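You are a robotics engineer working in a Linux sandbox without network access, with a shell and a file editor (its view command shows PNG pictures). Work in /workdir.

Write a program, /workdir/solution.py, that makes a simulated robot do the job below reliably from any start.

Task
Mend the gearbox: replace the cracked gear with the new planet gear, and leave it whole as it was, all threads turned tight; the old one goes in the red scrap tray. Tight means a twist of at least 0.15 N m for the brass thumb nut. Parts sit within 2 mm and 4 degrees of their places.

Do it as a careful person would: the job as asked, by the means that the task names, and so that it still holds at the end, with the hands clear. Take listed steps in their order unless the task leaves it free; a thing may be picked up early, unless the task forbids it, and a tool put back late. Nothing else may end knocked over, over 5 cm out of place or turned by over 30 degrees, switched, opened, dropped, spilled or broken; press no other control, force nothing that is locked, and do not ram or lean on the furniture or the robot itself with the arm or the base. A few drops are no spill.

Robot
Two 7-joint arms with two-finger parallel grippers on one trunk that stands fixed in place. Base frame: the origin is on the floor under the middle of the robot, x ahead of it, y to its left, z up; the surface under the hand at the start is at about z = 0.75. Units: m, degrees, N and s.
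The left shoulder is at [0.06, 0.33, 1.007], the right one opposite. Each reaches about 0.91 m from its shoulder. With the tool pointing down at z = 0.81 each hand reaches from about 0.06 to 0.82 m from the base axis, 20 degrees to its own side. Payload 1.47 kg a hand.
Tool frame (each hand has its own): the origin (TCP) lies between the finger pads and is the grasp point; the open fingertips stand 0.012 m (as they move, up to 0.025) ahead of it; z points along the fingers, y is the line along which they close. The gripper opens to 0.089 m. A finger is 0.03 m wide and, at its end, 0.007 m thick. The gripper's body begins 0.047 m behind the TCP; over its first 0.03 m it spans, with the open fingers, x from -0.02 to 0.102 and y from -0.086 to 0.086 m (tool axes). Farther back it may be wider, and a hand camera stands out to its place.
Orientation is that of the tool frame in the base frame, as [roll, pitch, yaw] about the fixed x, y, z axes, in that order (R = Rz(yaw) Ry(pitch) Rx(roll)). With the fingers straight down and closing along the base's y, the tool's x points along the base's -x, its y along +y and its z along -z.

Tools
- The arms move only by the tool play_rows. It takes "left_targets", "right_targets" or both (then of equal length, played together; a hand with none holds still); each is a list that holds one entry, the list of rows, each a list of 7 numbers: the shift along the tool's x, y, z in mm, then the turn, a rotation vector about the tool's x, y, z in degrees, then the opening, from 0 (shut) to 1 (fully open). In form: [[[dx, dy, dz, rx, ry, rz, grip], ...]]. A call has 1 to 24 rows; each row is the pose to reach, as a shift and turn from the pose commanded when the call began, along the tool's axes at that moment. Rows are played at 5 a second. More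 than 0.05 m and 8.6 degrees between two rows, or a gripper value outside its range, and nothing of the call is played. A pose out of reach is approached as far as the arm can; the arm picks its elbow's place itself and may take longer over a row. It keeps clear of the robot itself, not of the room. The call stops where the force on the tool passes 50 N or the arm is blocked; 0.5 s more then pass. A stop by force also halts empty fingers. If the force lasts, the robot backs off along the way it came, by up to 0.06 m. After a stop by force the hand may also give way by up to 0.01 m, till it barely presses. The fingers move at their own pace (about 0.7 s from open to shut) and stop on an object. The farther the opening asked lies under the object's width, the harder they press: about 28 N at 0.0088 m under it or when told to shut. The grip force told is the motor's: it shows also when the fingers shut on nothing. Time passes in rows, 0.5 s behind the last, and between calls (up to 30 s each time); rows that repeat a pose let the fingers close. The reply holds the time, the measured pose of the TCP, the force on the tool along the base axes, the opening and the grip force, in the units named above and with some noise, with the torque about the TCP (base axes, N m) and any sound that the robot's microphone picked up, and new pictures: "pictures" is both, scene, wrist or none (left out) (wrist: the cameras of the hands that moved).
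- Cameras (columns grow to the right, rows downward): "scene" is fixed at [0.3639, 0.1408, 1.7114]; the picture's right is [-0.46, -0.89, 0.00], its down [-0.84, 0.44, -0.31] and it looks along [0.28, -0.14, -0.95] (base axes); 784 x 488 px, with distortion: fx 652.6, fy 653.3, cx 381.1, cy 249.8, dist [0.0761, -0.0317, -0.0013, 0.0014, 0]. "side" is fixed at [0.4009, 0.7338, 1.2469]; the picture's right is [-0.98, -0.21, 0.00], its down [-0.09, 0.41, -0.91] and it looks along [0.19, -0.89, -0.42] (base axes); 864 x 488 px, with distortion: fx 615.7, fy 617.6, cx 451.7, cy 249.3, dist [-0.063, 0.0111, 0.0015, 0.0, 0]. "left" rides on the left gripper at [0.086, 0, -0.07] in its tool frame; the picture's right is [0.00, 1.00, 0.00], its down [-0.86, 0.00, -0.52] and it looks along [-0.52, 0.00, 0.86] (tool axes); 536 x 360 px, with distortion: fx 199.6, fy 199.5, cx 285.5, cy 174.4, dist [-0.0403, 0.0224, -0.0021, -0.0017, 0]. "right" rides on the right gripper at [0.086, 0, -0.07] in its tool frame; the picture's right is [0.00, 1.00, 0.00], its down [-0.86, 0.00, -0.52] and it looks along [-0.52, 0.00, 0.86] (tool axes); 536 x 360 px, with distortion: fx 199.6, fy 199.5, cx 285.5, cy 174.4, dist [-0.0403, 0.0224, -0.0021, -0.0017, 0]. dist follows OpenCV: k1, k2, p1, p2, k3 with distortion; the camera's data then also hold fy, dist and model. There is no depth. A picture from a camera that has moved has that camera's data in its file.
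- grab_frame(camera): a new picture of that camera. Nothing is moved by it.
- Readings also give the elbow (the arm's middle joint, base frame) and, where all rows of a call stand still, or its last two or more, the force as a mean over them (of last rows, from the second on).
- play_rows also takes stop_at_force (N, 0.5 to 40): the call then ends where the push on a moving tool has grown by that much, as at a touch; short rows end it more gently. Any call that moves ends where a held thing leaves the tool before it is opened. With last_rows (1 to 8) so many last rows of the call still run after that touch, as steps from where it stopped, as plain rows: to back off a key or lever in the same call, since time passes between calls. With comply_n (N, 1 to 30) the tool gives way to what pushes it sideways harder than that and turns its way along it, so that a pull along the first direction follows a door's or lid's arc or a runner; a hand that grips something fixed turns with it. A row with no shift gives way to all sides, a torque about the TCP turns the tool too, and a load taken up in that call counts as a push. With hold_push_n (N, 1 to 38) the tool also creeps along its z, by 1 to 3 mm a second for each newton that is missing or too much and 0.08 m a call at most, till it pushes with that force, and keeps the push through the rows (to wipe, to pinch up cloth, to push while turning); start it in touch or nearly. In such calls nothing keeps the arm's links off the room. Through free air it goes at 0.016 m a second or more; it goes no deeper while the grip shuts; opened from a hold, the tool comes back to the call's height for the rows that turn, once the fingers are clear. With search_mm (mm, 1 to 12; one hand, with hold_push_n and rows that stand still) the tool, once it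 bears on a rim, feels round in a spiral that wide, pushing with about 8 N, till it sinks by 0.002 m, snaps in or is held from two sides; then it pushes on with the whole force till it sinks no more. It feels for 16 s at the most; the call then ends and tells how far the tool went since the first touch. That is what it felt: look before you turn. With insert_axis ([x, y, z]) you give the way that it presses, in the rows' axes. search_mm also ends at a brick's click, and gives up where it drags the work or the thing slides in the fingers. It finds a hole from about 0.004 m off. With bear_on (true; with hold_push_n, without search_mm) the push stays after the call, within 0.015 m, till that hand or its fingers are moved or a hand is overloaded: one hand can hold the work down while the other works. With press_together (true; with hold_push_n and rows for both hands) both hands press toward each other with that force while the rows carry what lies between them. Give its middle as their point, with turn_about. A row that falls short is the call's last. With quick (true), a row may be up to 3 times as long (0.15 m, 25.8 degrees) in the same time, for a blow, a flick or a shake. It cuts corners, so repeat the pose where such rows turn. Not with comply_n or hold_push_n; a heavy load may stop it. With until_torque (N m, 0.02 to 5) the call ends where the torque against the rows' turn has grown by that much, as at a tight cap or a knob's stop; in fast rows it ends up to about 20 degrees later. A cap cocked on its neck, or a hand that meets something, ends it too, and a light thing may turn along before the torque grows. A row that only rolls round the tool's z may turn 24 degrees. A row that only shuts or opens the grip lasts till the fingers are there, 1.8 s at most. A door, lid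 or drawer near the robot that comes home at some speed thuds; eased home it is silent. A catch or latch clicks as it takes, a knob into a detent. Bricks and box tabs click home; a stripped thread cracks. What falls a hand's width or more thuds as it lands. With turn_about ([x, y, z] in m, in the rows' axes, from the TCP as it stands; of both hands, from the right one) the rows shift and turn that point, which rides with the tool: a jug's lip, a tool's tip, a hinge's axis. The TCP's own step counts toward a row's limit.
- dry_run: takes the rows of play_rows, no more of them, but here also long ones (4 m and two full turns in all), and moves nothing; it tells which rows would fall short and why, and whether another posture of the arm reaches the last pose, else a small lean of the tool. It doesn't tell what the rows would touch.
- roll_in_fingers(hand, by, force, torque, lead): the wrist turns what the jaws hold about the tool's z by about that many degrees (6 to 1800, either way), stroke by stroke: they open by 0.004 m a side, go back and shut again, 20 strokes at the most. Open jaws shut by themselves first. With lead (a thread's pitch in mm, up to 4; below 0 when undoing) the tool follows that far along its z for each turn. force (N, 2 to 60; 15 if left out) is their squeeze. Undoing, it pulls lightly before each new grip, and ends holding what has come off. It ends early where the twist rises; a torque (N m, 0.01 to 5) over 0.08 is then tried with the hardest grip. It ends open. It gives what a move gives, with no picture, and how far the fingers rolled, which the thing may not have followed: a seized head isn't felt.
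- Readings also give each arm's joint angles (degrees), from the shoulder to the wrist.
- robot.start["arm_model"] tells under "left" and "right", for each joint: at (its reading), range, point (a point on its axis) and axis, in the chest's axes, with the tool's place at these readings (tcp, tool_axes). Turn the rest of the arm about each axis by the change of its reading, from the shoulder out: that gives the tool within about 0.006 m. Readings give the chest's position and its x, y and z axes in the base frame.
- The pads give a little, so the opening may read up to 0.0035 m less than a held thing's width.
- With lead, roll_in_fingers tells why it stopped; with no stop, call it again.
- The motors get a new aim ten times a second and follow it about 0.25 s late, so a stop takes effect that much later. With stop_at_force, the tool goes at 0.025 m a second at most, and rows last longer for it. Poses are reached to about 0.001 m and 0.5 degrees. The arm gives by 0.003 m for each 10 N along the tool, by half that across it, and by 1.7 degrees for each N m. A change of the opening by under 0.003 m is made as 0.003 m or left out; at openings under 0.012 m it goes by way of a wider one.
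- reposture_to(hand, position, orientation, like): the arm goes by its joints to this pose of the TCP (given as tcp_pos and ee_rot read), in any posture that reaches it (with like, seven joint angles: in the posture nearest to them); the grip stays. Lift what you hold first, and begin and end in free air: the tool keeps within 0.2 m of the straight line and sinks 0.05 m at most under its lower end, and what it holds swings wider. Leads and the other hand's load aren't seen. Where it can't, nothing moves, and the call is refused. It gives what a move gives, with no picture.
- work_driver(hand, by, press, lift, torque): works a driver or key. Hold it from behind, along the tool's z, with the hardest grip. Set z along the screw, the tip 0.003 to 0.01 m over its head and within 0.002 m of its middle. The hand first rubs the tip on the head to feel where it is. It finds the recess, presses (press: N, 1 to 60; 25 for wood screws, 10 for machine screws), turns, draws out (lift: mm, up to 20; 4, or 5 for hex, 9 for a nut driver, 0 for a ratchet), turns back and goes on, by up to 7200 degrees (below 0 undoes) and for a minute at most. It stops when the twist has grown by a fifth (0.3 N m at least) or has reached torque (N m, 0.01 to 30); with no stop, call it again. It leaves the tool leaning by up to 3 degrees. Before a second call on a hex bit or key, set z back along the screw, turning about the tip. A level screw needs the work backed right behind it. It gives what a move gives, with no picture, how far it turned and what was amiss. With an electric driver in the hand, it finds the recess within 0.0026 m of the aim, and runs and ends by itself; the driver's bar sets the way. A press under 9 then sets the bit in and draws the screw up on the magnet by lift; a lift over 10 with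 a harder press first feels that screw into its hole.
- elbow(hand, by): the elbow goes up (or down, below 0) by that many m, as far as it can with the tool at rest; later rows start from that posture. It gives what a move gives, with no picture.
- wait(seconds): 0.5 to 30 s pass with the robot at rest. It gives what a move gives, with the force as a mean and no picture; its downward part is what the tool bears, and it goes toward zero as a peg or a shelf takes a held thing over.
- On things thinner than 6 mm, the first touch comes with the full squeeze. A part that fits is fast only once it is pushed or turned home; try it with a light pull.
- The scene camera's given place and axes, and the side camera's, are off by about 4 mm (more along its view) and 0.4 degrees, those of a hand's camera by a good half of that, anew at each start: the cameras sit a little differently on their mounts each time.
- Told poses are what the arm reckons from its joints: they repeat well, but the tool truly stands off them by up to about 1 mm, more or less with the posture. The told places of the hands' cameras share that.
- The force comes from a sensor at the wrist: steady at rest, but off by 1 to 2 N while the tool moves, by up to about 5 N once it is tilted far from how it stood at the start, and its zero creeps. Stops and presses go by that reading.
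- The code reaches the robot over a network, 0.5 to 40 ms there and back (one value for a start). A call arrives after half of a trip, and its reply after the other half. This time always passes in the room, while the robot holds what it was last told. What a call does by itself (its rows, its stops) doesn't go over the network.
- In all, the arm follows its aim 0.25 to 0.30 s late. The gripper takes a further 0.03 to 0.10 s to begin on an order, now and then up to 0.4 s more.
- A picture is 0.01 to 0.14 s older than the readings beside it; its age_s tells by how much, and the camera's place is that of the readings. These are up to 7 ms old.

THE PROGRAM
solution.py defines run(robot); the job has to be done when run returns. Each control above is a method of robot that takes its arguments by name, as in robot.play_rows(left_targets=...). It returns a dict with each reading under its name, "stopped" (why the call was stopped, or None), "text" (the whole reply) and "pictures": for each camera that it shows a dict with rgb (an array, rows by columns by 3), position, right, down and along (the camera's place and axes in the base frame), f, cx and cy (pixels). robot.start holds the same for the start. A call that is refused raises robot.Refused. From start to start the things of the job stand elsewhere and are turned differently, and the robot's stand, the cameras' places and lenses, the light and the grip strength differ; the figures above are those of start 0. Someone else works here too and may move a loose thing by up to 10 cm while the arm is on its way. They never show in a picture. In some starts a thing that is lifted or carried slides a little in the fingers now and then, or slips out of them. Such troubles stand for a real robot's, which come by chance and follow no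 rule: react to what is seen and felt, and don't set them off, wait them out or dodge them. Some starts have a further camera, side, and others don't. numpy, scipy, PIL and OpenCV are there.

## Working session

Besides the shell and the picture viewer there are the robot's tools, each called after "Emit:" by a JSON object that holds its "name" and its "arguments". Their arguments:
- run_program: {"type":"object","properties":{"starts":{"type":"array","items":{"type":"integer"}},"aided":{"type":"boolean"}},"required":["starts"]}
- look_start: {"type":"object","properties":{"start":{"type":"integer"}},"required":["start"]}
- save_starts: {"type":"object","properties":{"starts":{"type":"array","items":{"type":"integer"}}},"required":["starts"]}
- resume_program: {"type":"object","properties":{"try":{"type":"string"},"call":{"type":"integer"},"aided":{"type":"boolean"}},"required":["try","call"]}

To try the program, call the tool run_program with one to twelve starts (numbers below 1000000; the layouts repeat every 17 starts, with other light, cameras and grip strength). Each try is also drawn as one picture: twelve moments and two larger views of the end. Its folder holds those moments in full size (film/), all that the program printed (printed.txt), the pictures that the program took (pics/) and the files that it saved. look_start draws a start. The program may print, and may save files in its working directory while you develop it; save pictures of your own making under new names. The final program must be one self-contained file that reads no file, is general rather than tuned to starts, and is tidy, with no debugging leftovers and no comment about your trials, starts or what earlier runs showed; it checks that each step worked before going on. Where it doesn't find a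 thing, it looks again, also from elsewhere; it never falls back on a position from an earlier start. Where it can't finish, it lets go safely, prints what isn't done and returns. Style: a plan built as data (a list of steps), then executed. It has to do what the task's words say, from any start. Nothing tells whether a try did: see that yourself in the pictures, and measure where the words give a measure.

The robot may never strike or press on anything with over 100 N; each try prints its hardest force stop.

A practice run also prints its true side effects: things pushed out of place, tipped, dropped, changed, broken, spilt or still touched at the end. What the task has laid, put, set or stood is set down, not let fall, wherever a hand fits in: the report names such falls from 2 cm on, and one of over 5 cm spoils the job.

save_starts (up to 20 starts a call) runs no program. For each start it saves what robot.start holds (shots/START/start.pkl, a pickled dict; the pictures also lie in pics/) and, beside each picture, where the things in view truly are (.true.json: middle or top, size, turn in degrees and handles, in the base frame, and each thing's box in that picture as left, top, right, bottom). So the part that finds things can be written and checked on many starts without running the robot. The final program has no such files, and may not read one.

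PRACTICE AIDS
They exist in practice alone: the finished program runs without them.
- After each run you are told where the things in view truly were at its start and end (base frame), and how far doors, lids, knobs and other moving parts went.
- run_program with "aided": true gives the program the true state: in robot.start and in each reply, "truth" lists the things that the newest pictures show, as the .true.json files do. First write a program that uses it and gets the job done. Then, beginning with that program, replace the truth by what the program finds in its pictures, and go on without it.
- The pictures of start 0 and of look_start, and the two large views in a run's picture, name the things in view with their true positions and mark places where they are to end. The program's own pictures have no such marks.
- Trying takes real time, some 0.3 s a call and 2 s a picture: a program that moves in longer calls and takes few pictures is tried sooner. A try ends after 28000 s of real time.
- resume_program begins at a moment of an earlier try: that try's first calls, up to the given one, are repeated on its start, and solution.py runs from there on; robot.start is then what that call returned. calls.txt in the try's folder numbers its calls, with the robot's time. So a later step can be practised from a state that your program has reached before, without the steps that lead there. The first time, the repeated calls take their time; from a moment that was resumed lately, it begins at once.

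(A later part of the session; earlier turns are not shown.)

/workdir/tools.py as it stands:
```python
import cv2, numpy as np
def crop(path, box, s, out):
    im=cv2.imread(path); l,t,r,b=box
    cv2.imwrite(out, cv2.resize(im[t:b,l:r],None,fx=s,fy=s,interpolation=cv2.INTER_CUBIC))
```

View /workdir/v/m0.png

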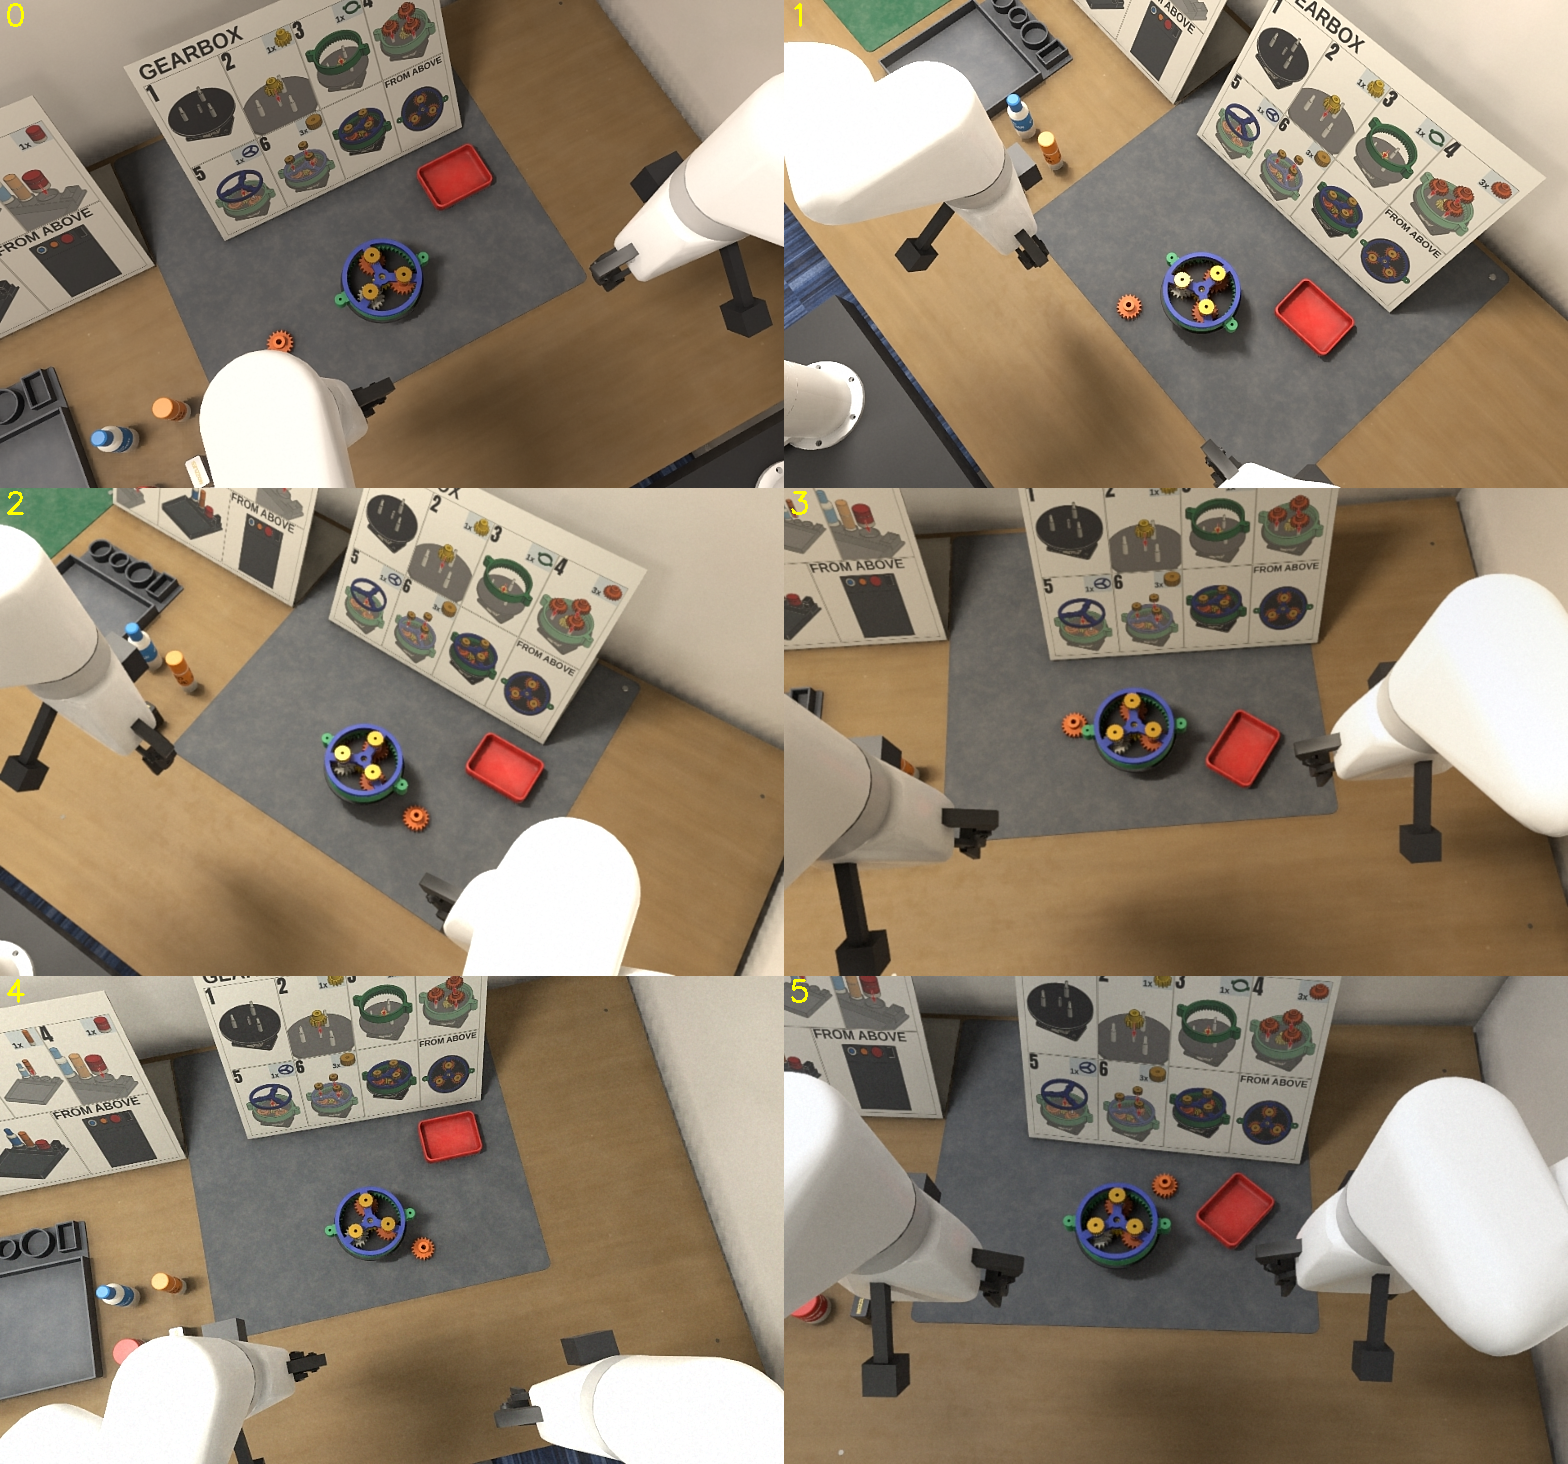

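View /workdir/v/m1.png

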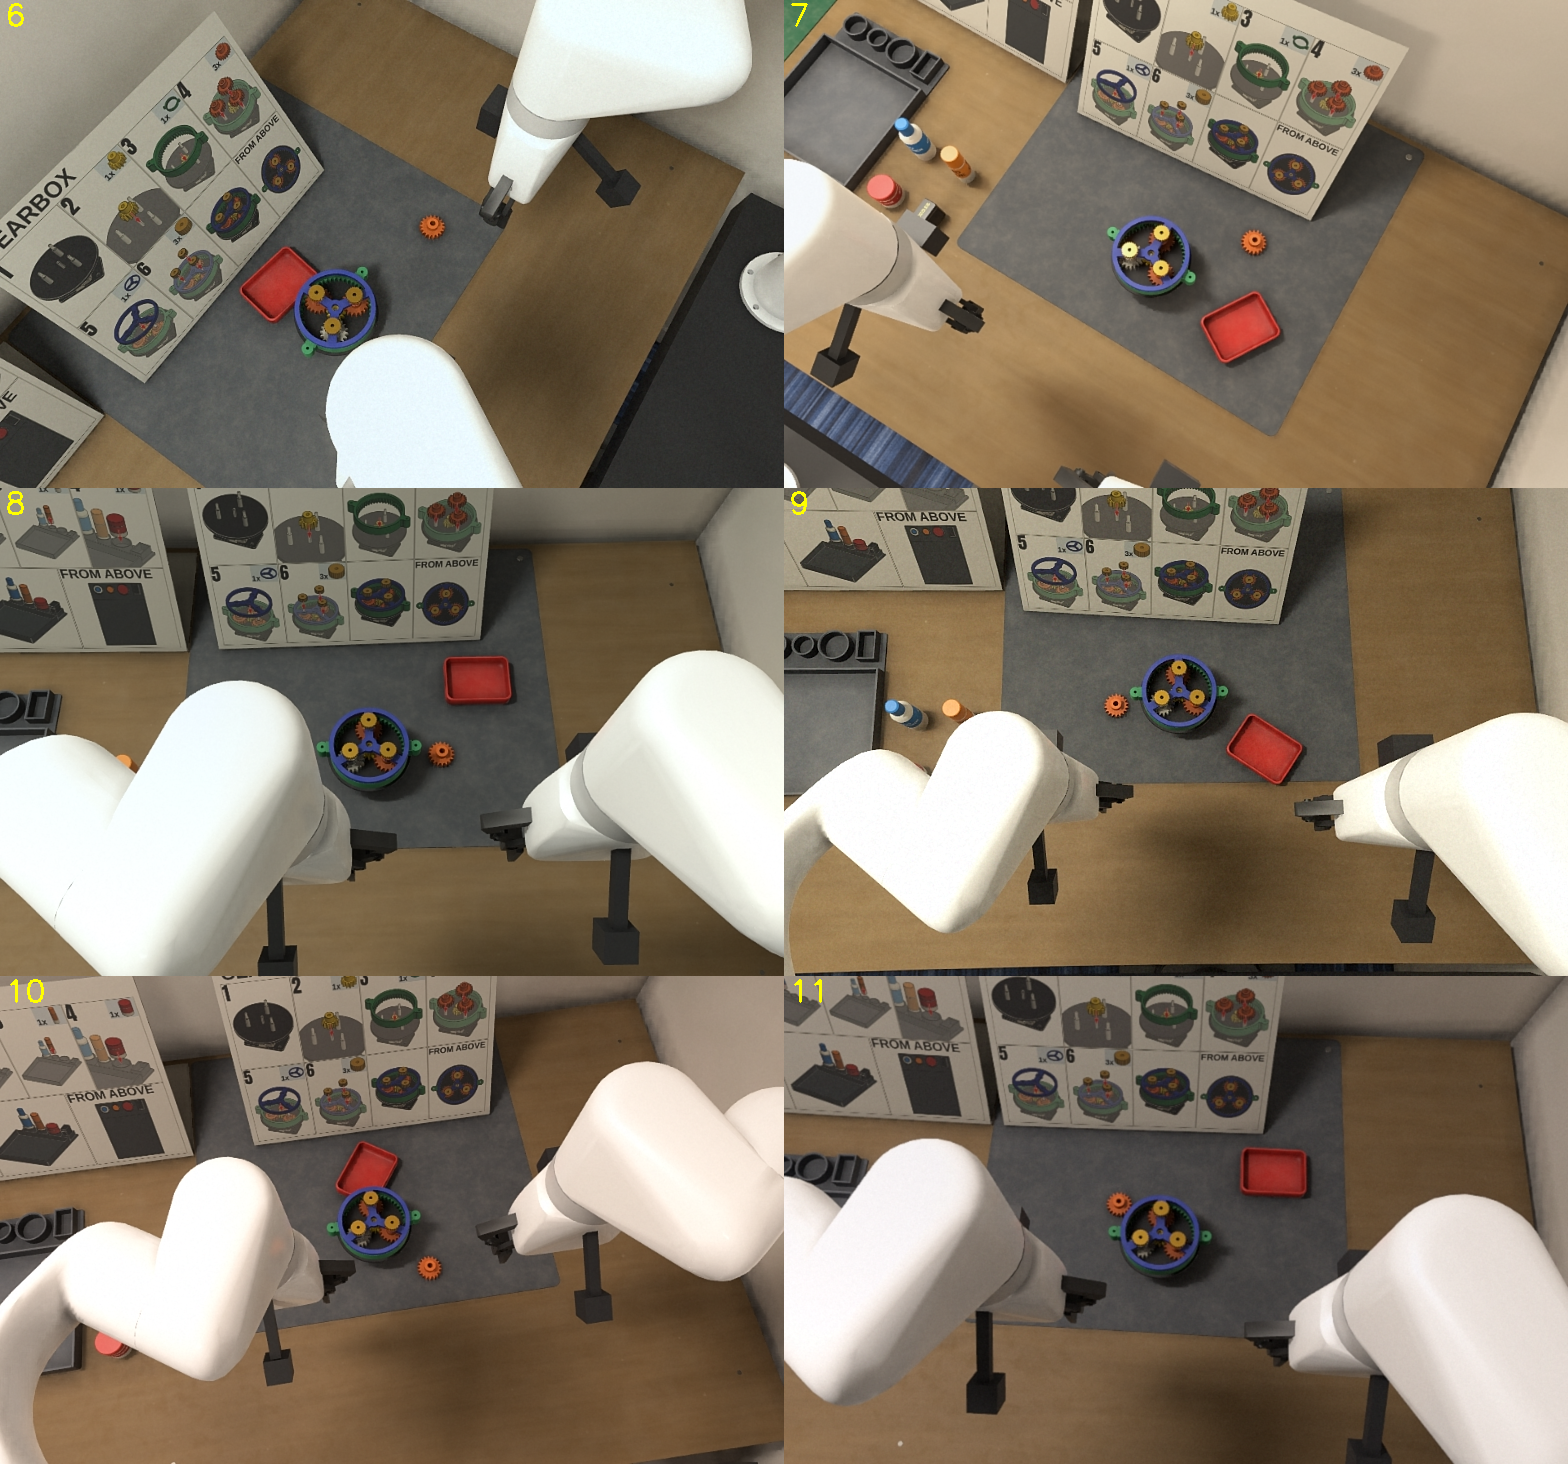

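View /workdir/v/m2.png

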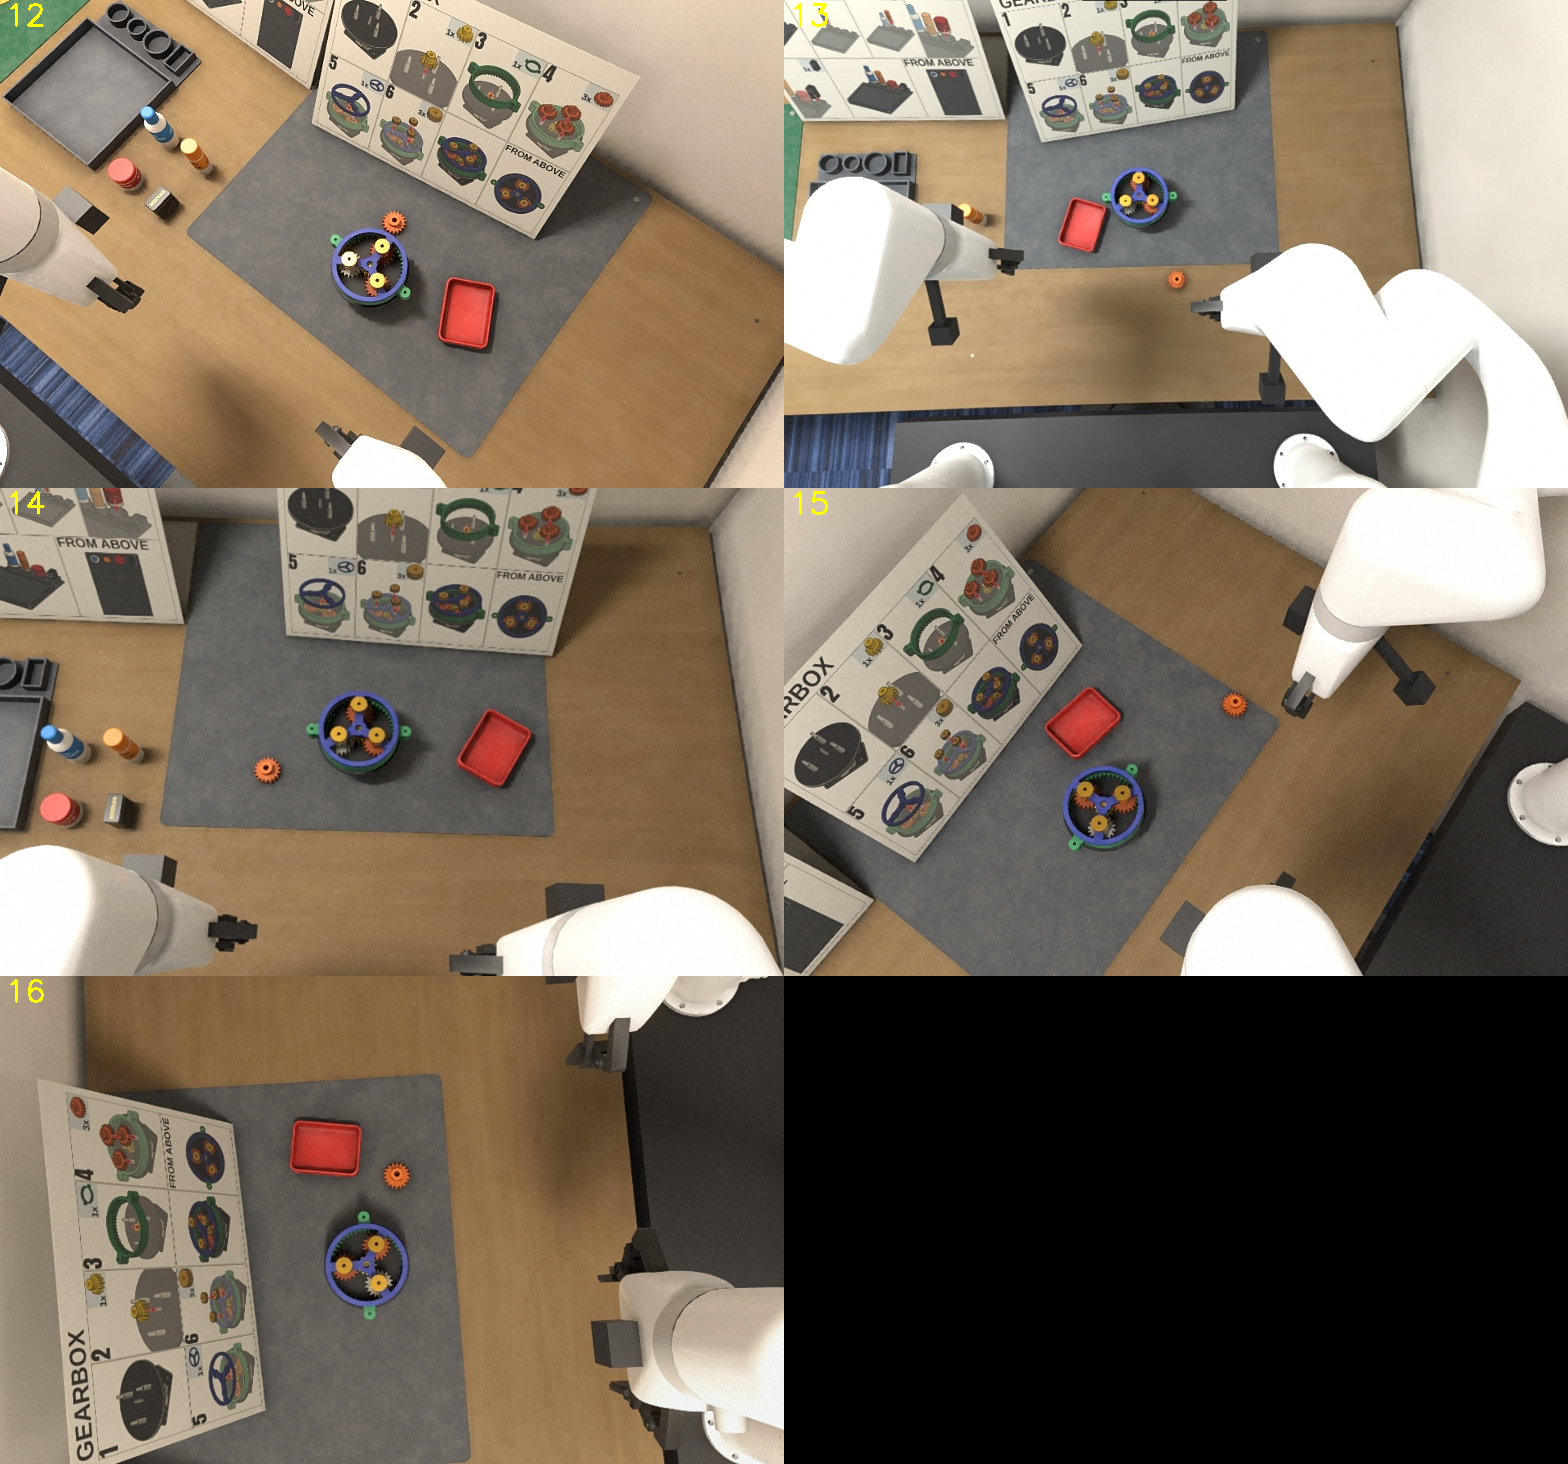

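```bash
cd /workdir; cat > explib.py <<'E'
import numpy as np, cv2, pickle
from scipy.spatial.transform import Rotation as Rot
def down(yaw): return Rot.from_euler('xyz',[180,0,180+yaw],degrees=True).as_matrix()
class X:
    def __init__(s,robot):
        s.r=robot; s.last=dict(robot.start); s.g={h:min(1,robot.start[h+'_gripper_width']/0.0888) for h in('left','right')}; s.n=0
    def call(s,name,show=False,**k):
        o=getattr(s.r,name)(**k); s.last.update(o)
        if show: print('>>',name,{a:b for a,b in k.items() if 'targets' not in a}); print(o['text'])
        return o
    def pose(s,h): return np.array(s.last[h+'_tcp_pos']),Rot.from_euler('xyz',s.last[h+'_ee_rot'],degrees=True).as_matrix()
    def rows(s,h,p,R,g,step=0.04):
        p0,R0=s.pose(h)
        if R is None: R=R0
        d=R0.T@(np.array(p)-p0); rv=Rot.from_matrix(R0.T@R).as_rotvec(degrees=True)
        n=int(max(1,np.ceil(np.linalg.norm(d)/step),np.ceil(np.linalg.norm(rv)/8)))
        return [[*map(float,d*1000*i/n),*map(float,rv*i/n),float(g)] for i in range(1,n+1)]
    def go(s,h,p,R=None,g=None,step=0.04,show=False,**k):
        if g is not None: s.g[h]=g
        while True:
            rows=s.rows(h,p,R,s.g[h],step)
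            o=s.call('play_rows',show,**{h+'_targets':[rows[:24]]},**k)
            if len(rows)<=24 or o['stopped']: return o
    def grip(s,h,g,**k):
        s.g[h]=g
        return s.call('play_rows',**{h+'_targets':[[[0,0,0,0,0,0,g]]]},**k)
    def st(s,h,tag=''):
        L=s.last; print(tag,'t',L['time'],L[h+'_tcp_pos'],L[h+'_ee_rot'],'F',L[h+'_force'],'T',L[h+'_torque'],'w',L[h+'_gripper_width'],L[h+'_finger_force'],'q',L[h+'_joint angles'],'stop:',L['stopped'])
    def snap(s,cam,name):
        o=s.call('grab_frame',camera=cam); P=o['pictures'][cam]
        pickle.dump({'pic':P,'last':{k:v for k,v in s.last.items() if k not in('pictures','arm_model')}},open(f'{name}.pkl','wb'))
        cv2.imwrite(f'{name}.png',P['rgb'][...,::-1]); return o
    def truth(s,names=None):
        T=s.last.get('truth')
        for t in (T['things'] if isinstance(T,dict) else T):
            if names is None or any(n in t['name'] for n in names): print('   ',t['name'],t.get('centre',t.get('top')),t.get('yaw'),t.get('tilt'),t.get('foot_top_z'))
E
cat > exp1.py <<'E'
def run(robot):
    x=X(robot); h='left'
    print(robot.start.keys()); print(type(robot.start['truth']))
    x.go(h,[0.586,0.03,0.93],down(0),show=True); o=x.snap(h,'a1'); print(o.keys()); print(o['text'])
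    x.go(h,[0.586,0.03,0.88],down(0),g=0.45); x.st(h); x.snap(h,'a2')
    x.go(h,[0.616,0.03,0.88],down(0),g=0.0); x.st(h); x.snap(h,'a3'); x.snap('side','a3s')
    x.go(h,[0.50,0.15,0.88],down(0)); x.st(h)
    for g in (0,0.15,0.26,0.4,0.6,1.0):
        x.go(h,[0.50,0.15,0.785],down(0),g=g); x.grip(h,g); x.st(h,'pre')
        x.go(h,[0.50,0.15,0.755],down(0),step=0.002,stop_at_force=3,show=(g==0)); x.st(h,'touch')
        x.call('wait',seconds=0.5); x.st(h,'rest')
        if g in(0.26,): x.snap('side','a4s'); x.snap(h,'a4')
    x.go(h,[0.50,0.15,0.88],down(0),g=0.4)
    x.go(h,[0.586,0.03,0.88],down(0))
    for yaw in (-90,-60,-30,30,60,90,150):
        o=x.call('dry_run',left_targets=[x.rows(h,[0.616,0.03,0.86],down(yaw),0.4)[-1:]]); print(yaw,o['text'], [k for k in o])
E
cat explib.py exp1.py > solution.py
```

```text
(no output)
```

Emit:
{"name": "run_program", "arguments": {"starts": [0], "aided": true}}

```text
start 0: the program ran to its end; ended at 41 s after 43 calls; force stops 0; side effects: none; picture: runs/002_start0/film.png
truly, at the start (base frame, m): sun gear middle [0.586, 0.03, 0.811], turned -90.0 degrees; planet gear middle [0.616, 0.03, 0.811], turned 10.0 degrees; planet gear middle [0.583, 0.2, 0.762], turned 28.0 degrees; planet gear middle [0.571, 0.004, 0.811], turned -110.0 degrees; ring gear middle [0.586, 0.03, 0.811], turned -90.0 degrees; gearbox cover middle [0.586, 0.03, 0.826], turned -90.0 degrees; brass thumb nut middle [0.616, 0.03, 0.837], turned -90.0 degrees; brass thumb nut middle [0.571, 0.056, 0.837], turned -90.0 degrees; brass thumb nut middle [0.571, 0.004, 0.837], turned -90.0 degrees; cracked gear middle [0.571, 0.056, 0.811], turned 130.0 degrees; scrap top [0.693, -0.154, 0.756], turned 91.0 degrees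; nozzle case middle [0.471, 0.365, 0.773], turned -90.0 degrees; glue stick middle [0.561, 0.365, 0.793], turned -90.0 degrees; grease pot middle [0.471, 0.445, 0.771], turned -90.0 degrees; cleaner bottle middle [0.561, 0.445, 0.8], turned -90.0 degrees; red scrap tray middle [0.693, -0.154, 0.763], turned 91.0 degrees
truly, at the end (base frame, m): sun gear middle [0.586, 0.03, 0.811], turned -90.0 degrees; planet gear middle [0.616, 0.03, 0.811], turned 10.0 degrees; planet gear middle [0.583, 0.2, 0.762], turned 28.0 degrees; planet gear middle [0.571, 0.004, 0.811], turned -110.0 degrees; ring gear middle [0.586, 0.03, 0.811], turned -90.0 degrees; gearbox cover middle [0.586, 0.03, 0.826], turned -90.0 degrees; brass thumb nut middle [0.616, 0.03, 0.837], turned -90.0 degrees; brass thumb nut middle [0.571, 0.056, 0.837], turned -90.0 degrees; brass thumb nut middle [0.571, 0.004, 0.837], turned -90.0 degrees; cracked gear middle [0.571, 0.056, 0.811], turned 130.0 degrees; scrap top [0.693, -0.154, 0.756], turned 91.0 degrees; red scrap tray middle [0.693, -0.154, 0.763], turned 91.0 degrees; gearbox leaflet middle [0.863, -0.001, 0.885], turned -90.0 degrees; glue stick middle [0.561, 0.365, 0.793], turned -90.0 degrees; nozzle case middle [0.471, 0.365, 0.773], turned -90.0 degrees; cleaner bottle middle [0.561, 0.445, 0.8], turned -90.0 degrees
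9, -13.0, 126.9, 7.7, 34.2, -163.2] stop: stopped in row 7 (left hand): the force on the tool changed by as much as was asked; the commanded pose now lies on the row's line, as far along as the tool got
rest t 26.8 [0.5003, 0.1495, 0.7764] [179.8, -0.2, 180.0] F [0.0, 0.3, -0.3] T [-0.01, 0.02, 0.0] w 0.0361 0.1 q [35.5, 19.9, -13.0, 126.9, 7.7, 34.2, -163.2] stop: None
pre t 28.9 [0.4994, 0.15, 0.7848] [-179.9, 0.2, 180.0] F [-0.1, 0.2, -0.3] T [-0.03, -0.02, 0.0] w 0.0529 0.0 q [35.6, 18.4, -13.2, 127.5, 7.2, 34.5, -162.9] stop: None
touch t 31.0 [0.5001, 0.1499, 0.7742] [-180.0, 0.2, 180.0] F [0.1, 0.2, 0.0] T [-0.02, 0.0, 0.0] w 0.0529 0.1 q [35.0, 20.0, -12.6, 127.4, 7.7, 33.1, -163.3] stop: stopped in row 8 (left hand): the force on the tool changed by as much as was asked; the commanded pose now lies on the row's line, as far along as the tool got
rest t 32.0 [0.5001, 0.15, 0.7742] [-180.0, 0.2, 180.0] F [0.2, -0.1, -0.3] T [-0.01, -0.01, -0.01] w 0.0529 0.0 q [35.0, 19.9, -12.6, 127.5, 7.8, 33.1, -163.3] stop: None
pre t 34.1 [0.4994, 0.15, 0.7845] [-179.5, 0.0, 180.0] F [-0.4, 0.0, -0.7] T [0.01, -0.07, 0.01] w 0.0888 0.1 q [34.7, 18.4, -12.5, 127.4, 7.7, 34.7, -163.5] stop: None
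touch t 37.3 [0.5002, 0.1506, 0.7642] [179.9, -0.2, -179.9] F [-0.3, 0.6, 0.6] T [-0.02, -0.03, 0.0] w 0.0888 0.4 q [34.1, 21.5, -11.7, 127.1, 8.0, 32.4, -163.5] stop: stopped in row 13 (left hand): the force on the tool changed by as much as was asked; the commanded pose now lies on the row's line, as far along as the tool got
rest t 38.3 [0.5003, 0.1503, 0.7643] [179.9, -0.2, -180.0] F [0.1, 0.4, 0.4] T [0.01, 0.0, 0.0] w 0.0888 0.0 q [34.2, 21.5, -11.7, 127.0, 8.0, 32.4, -163.5] stop: None
-90 left hand would fall short: row 1 (row 1: joint 7 at its end (1 is at the shoulder); short by 0.013 m and 31.0 degrees; another posture of the arm reaches the last pose) ['stopped', 'text', 'left hand would fall short', 'truth', 'pictures']
-60 every row is in reach ['stopped', 'text', 'every row is in reach', 'truth', 'pictures']
-30 every row is in reach ['stopped', 'text', 'every row is in reach', 'truth', 'pictures']
30 every row is in reach ['stopped', 'text', 'every row is in reach', 'truth', 'pictures']
60 every row is in reach ['stopped', 'text', 'every row is in reach', 'truth', 'pictures']
90 every row is in reach ['stopped', 'text', 'every row is in reach', 'truth', 'pictures']
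150 every row is in reach ['stopped', 'text', 'every row is in reach', 'truth', 'pictures']
```

```bash
cd /workdir; ls runs/002_start0 runs/002_start0/*/; head -c 7500 runs/002_start0/printed.txt; head -8 runs/002_start0/calls.txt | cut -c1-250
```

```text
runs/002_start0:
a1.pkl
a1.png
a2.pkl
a2.png
a3.pkl
a3.png
a3s.pkl
a3s.png
a4.pkl
a4.png
a4s.pkl
a4s.png
calls.txt
film
film.png
pics
printed.txt
solution.py

runs/002_start0/film/:
00_0s.png
01_5s.png
02_5s.png
03_10s.png
04_16s.png
05_22s.png
06_22s.png
07_27s.png
08_32s.png
09_37s.png
10_37s.png
11_41s.png

runs/002_start0/pics/:
000_left.json
000_left.png
000_right.json
000_right.png
000_scene.json
000_scene.png
000_side.json
000_side.png
002_left.json
002_left.png
005_left.json
005_left.png
007_left.json
007_left.png
008_side.json
008_side.png
025_side.json
025_side.png
026_left.json
026_left.png
dict_keys(['stopped', 'text', 'time', 'left_tcp_pos', 'left_ee_rot', 'left_force', 'left_torque', 'left_gripper_width', 'left_finger_force', 'left_joint angles', 'left_elbow', 'right_tcp_pos', 'right_ee_rot', 'right_force', 'right_torque', 'right_gripper_width', 'right_finger_force', 'right_joint angles', 'right_elbow', 'chest position', 'chest axes', 'truth', 'pictures', 'arm_model'])
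<class 'list'>
>> play_rows {}
time: 2.9
left_tcp_pos: [0.5858, 0.0297, 0.9309]
left_ee_rot: [180.0, 0.0, 180.0]
left_force: [-0.3, 0.3, -0.3]
left_torque: [-0.04, -0.05, 0.0]
left_gripper_width: 0.0888
left_finger_force: 0.0
left_joint angles: [38.6, 28.5, -11.4, 85.0, 5.9, 67.1, -153.8]
left_elbow: [0.2111, 0.2232, 1.2401]
right_tcp_pos: [0.4233, -0.1867, 1.0705]
right_ee_rot: [-180.0, 0.0, -180.0]
right_force: [-0.1, 0.1, -0.1]
right_torque: [-0.02, -0.02, -0.01]
right_gripper_width: 0.0888
right_finger_force: 0.1
right_joint angles: [57.5, -20.3, -29.8, 117.3, -10.1, 80.6, -149.2]
right_elbow: [0.0501, -0.3939, 1.2979]
left joints allow a turn about the tool's z of: [20.0, -350.0]
chest position: [0.0, 0.0001, 1.007]
chest axes: [[1.0, 0.0, 0.0], [0.0, 1.0, 0.0], [0.0, 0.0, 1.0]]
dict_keys(['stopped', 'text', 'taken', 'truth', 'pictures'])
taken
 t 5.2 [0.5865, 0.0292, 0.8792] [180.0, -0.1, 180.0] F [-0.1, -0.1, -0.2] T [0.0, -0.02, 0.01] w 0.04 0.0 q [37.9, 31.4, -10.3, 89.1, 6.2, 60.2, -154.0] stop: None
 t 6.6 [0.6157, 0.0305, 0.8797] [180.0, -0.1, 180.0] F [-0.1, 0.2, -0.3] T [-0.03, -0.02, 0.0] w 0.0 22.3 q [37.1, 36.7, -12.1, 80.7, 8.0, 63.5, -156.2] stop: None
 t 8.4 [0.4996, 0.1506, 0.8799] [-179.9, 0.2, -180.0] F [-0.1, 0.3, -0.1] T [-0.04, -0.02, 0.0] w 0.0 22.0 q [36.1, 7.3, -14.2, 123.7, 2.4, 49.1, -159.5] stop: None
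pre t 10.3 [0.5004, 0.1498, 0.7845] [180.0, 0.1, -180.0] F [-0.2, 0.3, 0.2] T [-0.04, -0.03, 0.01] w 0.0 22.1 q [36.8, 18.7, -14.4, 127.2, 8.0, 34.8, -163.5] stop: None
>> play_rows {'stop_at_force': 3}
time: 12.2
left_tcp_pos: [0.5005, 0.1497, 0.7763]
left_ee_rot: [180.0, 0.1, -180.0]
left_force: [-0.2, 0.1, 0.4]
left_torque: [-0.01, -0.01, 0.01]
left_gripper_width: 0.0
left_finger_force: 22.7
left_joint angles: [36.3, 19.9, -13.9, 127.2, 8.5, 33.7, -163.8]
left_elbow: [0.186, 0.253, 1.2651]
right_tcp_pos: [0.4233, -0.1868, 1.0705]
right_ee_rot: [-180.0, 0.0, -180.0]
right_force: [-0.4, 0.2, 0.0]
right_torque: [-0.02, -0.05, -0.01]
right_gripper_width: 0.0888
right_finger_force: 0.0
right_joint angles: [57.5, -20.3, -29.8, 117.3, -10.1, 80.6, -149.2]
right_elbow: [0.0501, -0.3939, 1.2979]
left joints allow a turn about the tool's z of: [60.0, -360.0]
chest position: [0.0, 0.0001, 1.007]
chest axes: [[1.0, 0.0, 0.0], [0.0, 1.0, 0.0], [0.0, 0.0, 1.0]]
stopped in row 7 (left hand): the force on the tool changed by as much as was asked; the commanded pose now lies on the row's line, as far along as the tool got
touch t 12.2 [0.5005, 0.1497, 0.7763] [180.0, 0.1, -180.0] F [-0.2, 0.1, 0.4] T [-0.01, -0.01, 0.01] w 0.0 22.7 q [36.3, 19.9, -13.9, 127.2, 8.5, 33.7, -163.8] stop: stopped in row 7 (left hand): the force on the tool changed by as much as was asked; the commanded pose now lies on the row's line, as far along as the tool got
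rest t 13.2 [0.5005, 0.1497, 0.7763] [180.0, 0.1, -180.0] F [-0.2, 0.2, 0.2] T [-0.02, -0.05, 0.0] w 0.0 22.1 q [36.3, 19.9, -13.9, 127.2, 8.4, 33.6, -163.8] stop: None
pre t 14.7 [0.4997, 0.1502, 0.7845] [179.8, -0.2, 180.0] F [0.2, 0.0, -0.3] T [0.0, 0.03, 0.01] w 0.0129 0.2 q [36.4, 18.8, -14.1, 127.0, 7.7, 35.3, -163.3] stop: None
touch t 16.5 [0.4999, 0.1503, 0.777] [179.9, -0.2, 180.0] F [-0.6, -0.2, 0.4] T [0.04, -0.07, 0.0] w 0.0129 0.0 q [36.0, 19.8, -13.7, 127.0, 8.1, 34.2, -163.6] stop: stopped in row 6 (left hand): the force on the tool changed by as much as was asked; the commanded pose now lies on the row's line, as far along as the tool got
rest t 17.5 [0.4999, 0.1502, 0.777] [179.8, -0.2, 180.0] F [-0.4, 0.0, 0.2] T [0.02, -0.06, 0.0] w 0.0129 0.0 q [36.0, 19.8, -13.7, 127.0, 8.1, 34.2, -163.5] stop: None
pre t 19.0 [0.4998, 0.1499, 0.7854] [-179.9, 0.2, -180.0] F [-0.1, 0.3, -0.6] T [-0.04, -0.02, 0.0] w 0.0228 0.1 q [36.1, 18.4, -13.8, 127.4, 7.6, 34.7, -163.2] stop: None
touch t 20.8 [0.4999, 0.1502, 0.777] [180.0, 0.2, -180.0] F [-0.1, -0.2, 0.4] T [0.06, -0.01, 0.0] w 0.0228 0.1 q [35.7, 19.6, -13.3, 127.5, 8.0, 33.5, -163.5] stop: stopped in row 6 (left hand): the force on the tool changed by as much as was asked; the commanded pose now lies on the row's line, as far along as the tool got
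rest t 21.8 [0.4999, 0.1502, 0.777] [-179.9, 0.2, -180.0] F [-0.1, -0.2, 0.2] T [0.05, -0.03, 0.01] w 0.0228 0.0 q [35.7, 19.6, -13.3, 127.5, 8.0, 33.5, -163.5] stop: None
pre t 24.0 [0.4998, 0.1502, 0.7845] [179.8, -0.2, 180.0] F [0.0, 0.3, -0.6] T [-0.04, 0.0, 0.0] w 0.0361 0.2 q [35.8, 18.8, -13.5, 126.9, 7.3, 35.3, -163.0] stop: None
touch t 25.8 [0.5002, 0.1497, 0.7765] [179.8, -0.2, -179.9] F [-0.3, 0.7, 0.3] T [-0.01, -0.01, 0.0] w 0.0361 0.0 q [35.5, 19.9, -13.0, 126.9, 7.7, 34.2, -163.2] stop: stopped in row 7 (left hand): the force on the tool changed by as much as was asked; the commanded pose now lies on the row's line, as far along as the tool got
rest t 26.8 [0.5003, 0.1495, 0.7764] [179.8, -0.2, 180.0] F [0.0, 0.3, -0.3] T [-0.01, 0.02, 0.0] w 0.0361 0.1 q [35.5, 19.9, -13.0, 126.9, 7.7, 34.2, -163.2] stop: None
pre t 28.9 [0.4994, 0.15, 0.7848] [-179.9, 0.2, 180.0] F [-0.1, 0.2, -0.3] T [-0.03, -0.02, 0.0] w 0.0529 0.0 q [35.6, 18.4, -13.2, 127.5, 7.2, 34.5, -162.9] stop: None
touch t 31.0 [0.5001, 0.1499, 0.7742] [-180.0, 0.2, 180.0] F [0.1, 0.2, 0.0] T [-0.02, 0.0, 0.0] w 0.0529 0.1 q [35.0, 20.0, -12.6, 127.4, 7.7, 33.1, -163.3] stop: stopped in row 8 (left hand): the force on the tool changed by as much as was asked; the commanded pose now lies on the row's line, as far along as the tool got
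rest t 32.0 [0.5001, 0.15, 0.7742] [-180.0, 0.2, 180.0] F [0.2, -0.1, -0.3] T [-0.01, -0.01, -0.01] w 0.0529 0.0 q [35.0, 19.9, -12.6, 127.5, 7.8, 33.1, -163.3] stop: None
pre t 34.1 [0.4994, 0.15, 0.7845] [-179.5, 0.0, 180.0] F [-0.4, 0.0, -0.7] T [0.01, -0.07, 0.01] w 0.0888 0.1 q [34.7, 18.4, -12.5, 127.4, 7.7, 34.7, -163.5] stop: None
touch t 37.3 [0.5002, 0.1506, 0.7642] [179.9, -0.2, -179.9] F [-0.3, 0.6, 0.6] T [-0.02, -0.03, 0.0] w 0.0888 0.4 q [34.1, 21.5, -11.7, 127.1, 8.0, 32.4, -163.5] stop: stopped in row 13 (left hand): the force on the tool changed by as much as was asked; the commanded pose now lies on the row's line, as far along as the tool got
rest t 38.3 [0.5003, 0.1503, 0.7643] [179.9, -0.2, -180.0] F [0.1, 0.4, 0.4] T [0.01, 0.0, 0.0] w 0.0888 0.0 q [34.2, 21.5, -11.7, 127.0, 8.0, 32.4, -163.5] stop: None
-90 left hand would fall short: row 1 (row 1: joint 7 at its end (1 is at the shoulder); short by 0.013 m and 31.0 degrees; another posture of the arm reaches the last pose) ['stopped', 'text', 'left hand would fall short', 'truth', 'pictures']
-60 every row is in reach ['stopped', 'text', 'every row is in reach', 'truth', 'pictures']
-30 every row is in reach ['stopped', 'text', 'every row is in reach', 'truth', 'pictures']
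30 every row is in reach ['stopped', 'text', 'every row is in reach', 'truth', 'pictures']
60 every row is in reach ['stopped', 'text', 'every row is in reach', 'truth', 'pictures']
90 every row is in reach ['stopped', 'text', 'every row is in reach', 'truth', 'pictures']
150 every row is in reach ['stopped', 'text', 'every row is in reach', 'truth', 'pictures']
1 2.9 s play_rows
2 2.9 s grab_frame
3 5.2 s play_rows
4 5.2 s grab_frame
5 6.6 s play_rows
6 6.6 s grab_frame
7 6.6 s grab_frame
8 8.4 s play_rows
```

```bash
cd /workdir; cat >> tools.py <<'E'
def sheet(paths,out,s=1.5,cols=2,box=None,labels=True):
    ims=[]
    for p in paths:
        im=cv2.imread(p) if isinstance(p,str) else p
        if box: l,t,r,b=box; im=im[t:b,l:r]
        im=cv2.resize(im,None,fx=s,fy=s,interpolation=cv2.INTER_CUBIC)
        if labels and isinstance(p,str): cv2.putText(im,p.split('/')[-1][:-4],(4,16),0,0.5,(0,255,255),1)
        ims.append(im)
    H=max(i.shape[0] for i in ims); W=max(i.shape[1] for i in ims)
    ims=[cv2.copyMakeBorder(i,0,H-i.shape[0],0,W-i.shape[1],0) for i in ims]
    while len(ims)%cols: ims.append(ims[0]*0)
    cv2.imwrite(out,np.vstack([np.hstack(ims[i:i+cols]) for i in range(0,len(ims),cols)]))
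E
python3 -c "
from tools import *
d='runs/002_start0/'
sheet([d+n+'.png' for n in ('a1','a2','a3','a4')],'v/a.png')
sheet([cv2.imread(d+'a3s.png')[100:380,300:620],cv2.imread(d+'a4s.png')[200:480,380:700]],'v/b.png',2.4)
"
```

```text
(no output)
```

View /workdir/v/a.png

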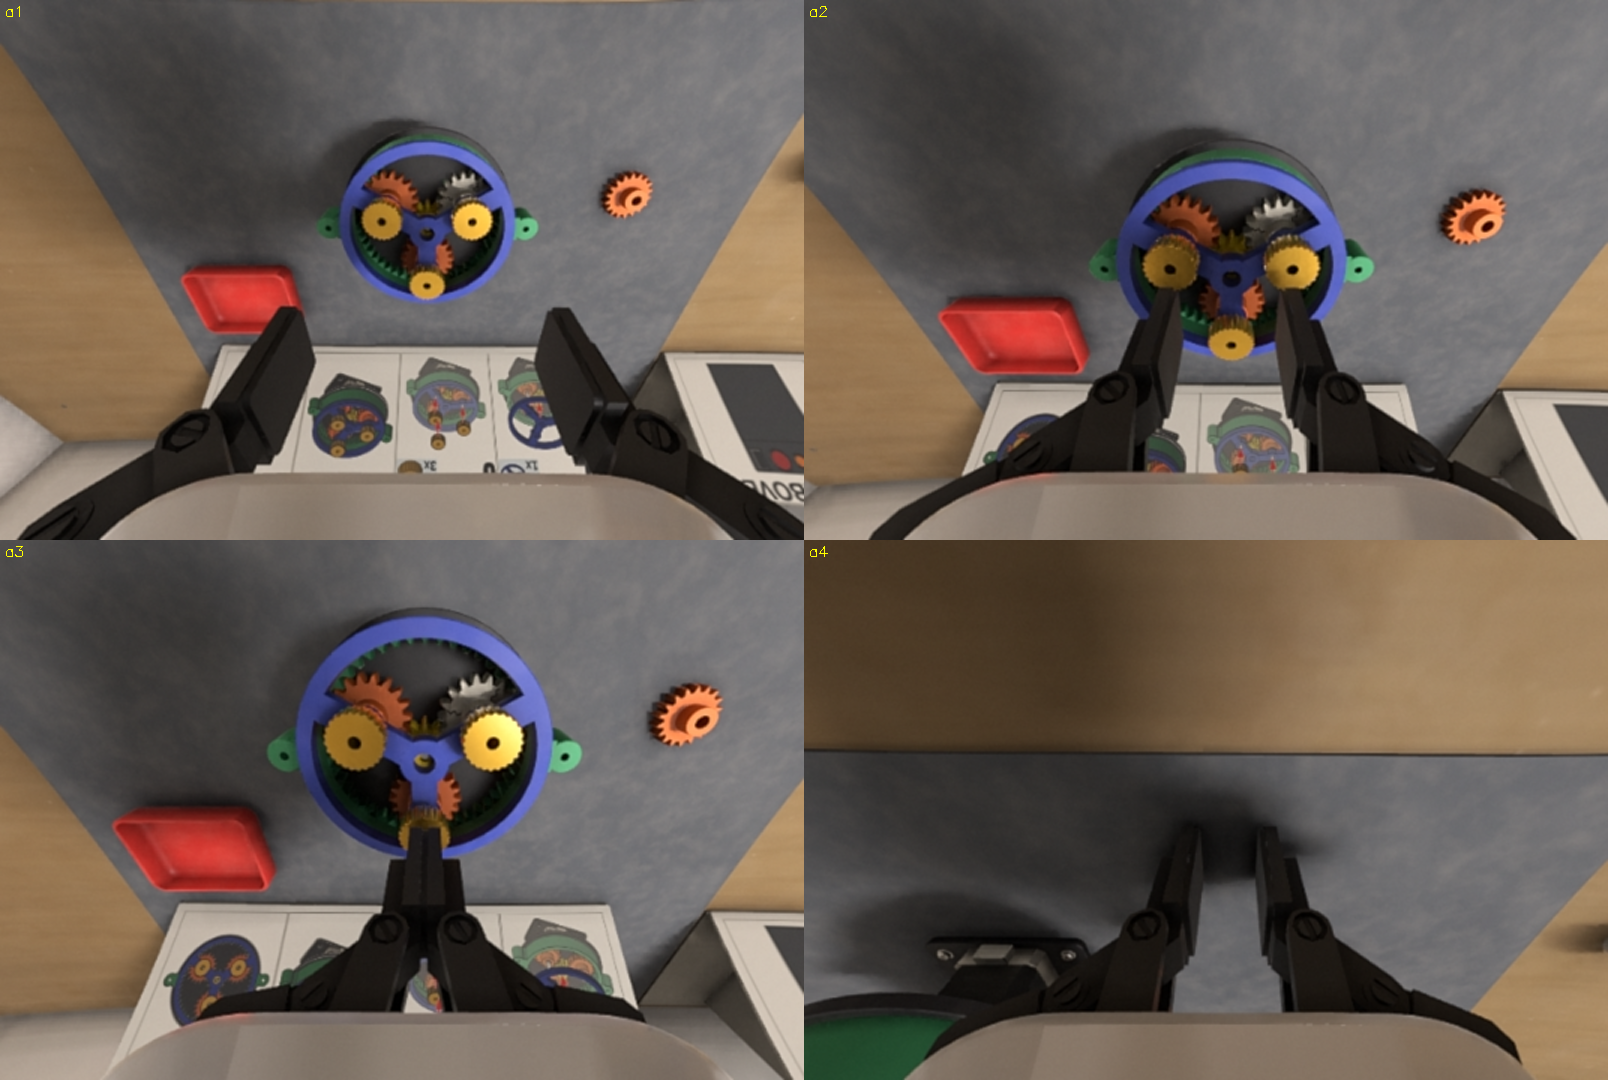

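View /workdir/v/b.png

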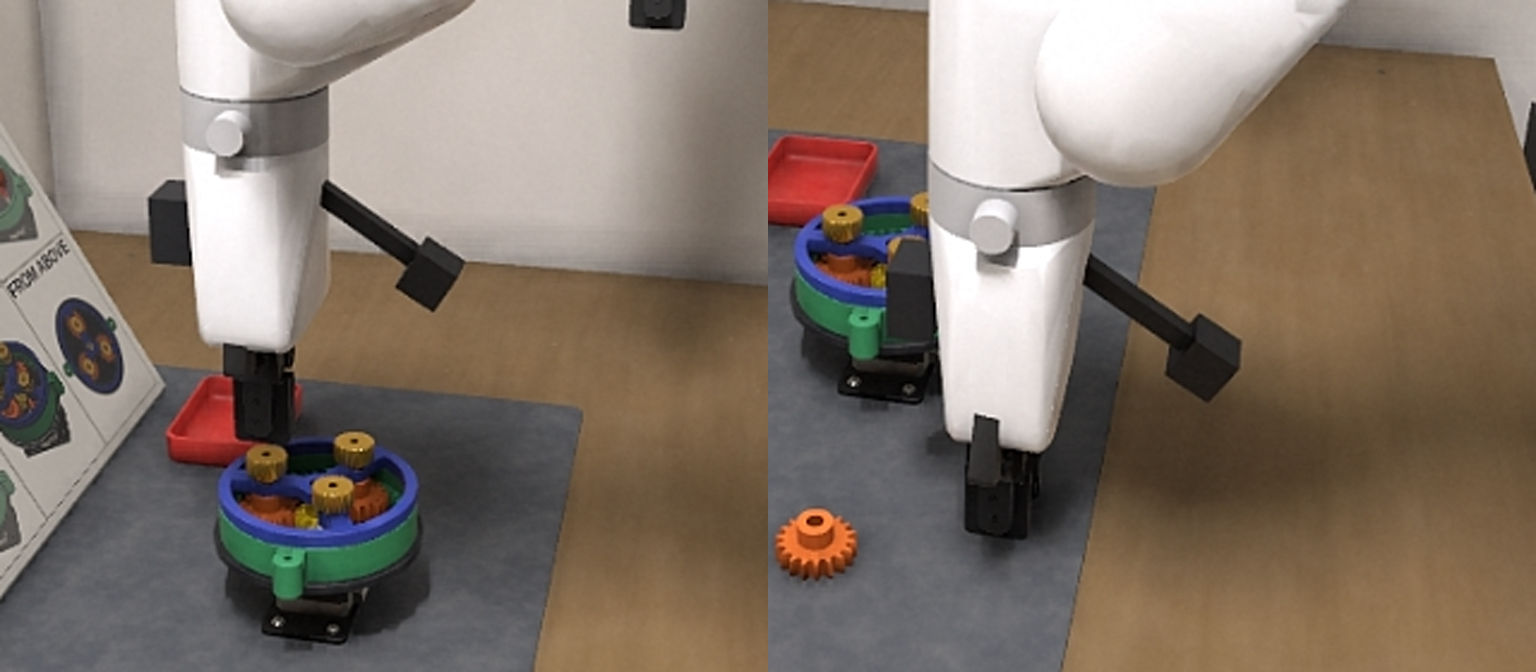

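```bash
cd /workdir; cat > exp2.py <<'E'
def extra(o,h): 
    print('   |', ' | '.join(l for l in o['text'].split('\n') if not l.startswith(('left_','right_','chest','time'))))
def run(robot):
    x=X(robot); h='left'
    x.go(h,[0.616,0.03,0.89],down(45),g=0.38); x.st(h)
    x.go(h,[0.616,0.03,0.859],down(45),step=0.004,stop_at_force=4); x.st(h)
    x.snap(h,'b1')
    x.grip(h,0.15); x.st(h,'gripped'); x.snap(h,'b2')
    for i in range(8):
        o=x.call('roll_in_fingers',hand=h,by=-360,lead=-1.0,force=20); x.st(h,'rolled'); extra(o,h)
        x.snap(h,f'b3_{i}'); x.truth(['nut'])
        if x.last[h+'_finger_force']>5: break
    p,R=x.pose(h)
    x.go(h,p+[0,0,0.04],R,g=0.1,step=0.004,stop_at_force=8); x.st(h,'lift')
    x.snap(h,'b4'); x.snap('side','b4s'); x.truth(['nut'])
E
cat explib.py exp2.py > solution.py
```

```text
(no output)
```

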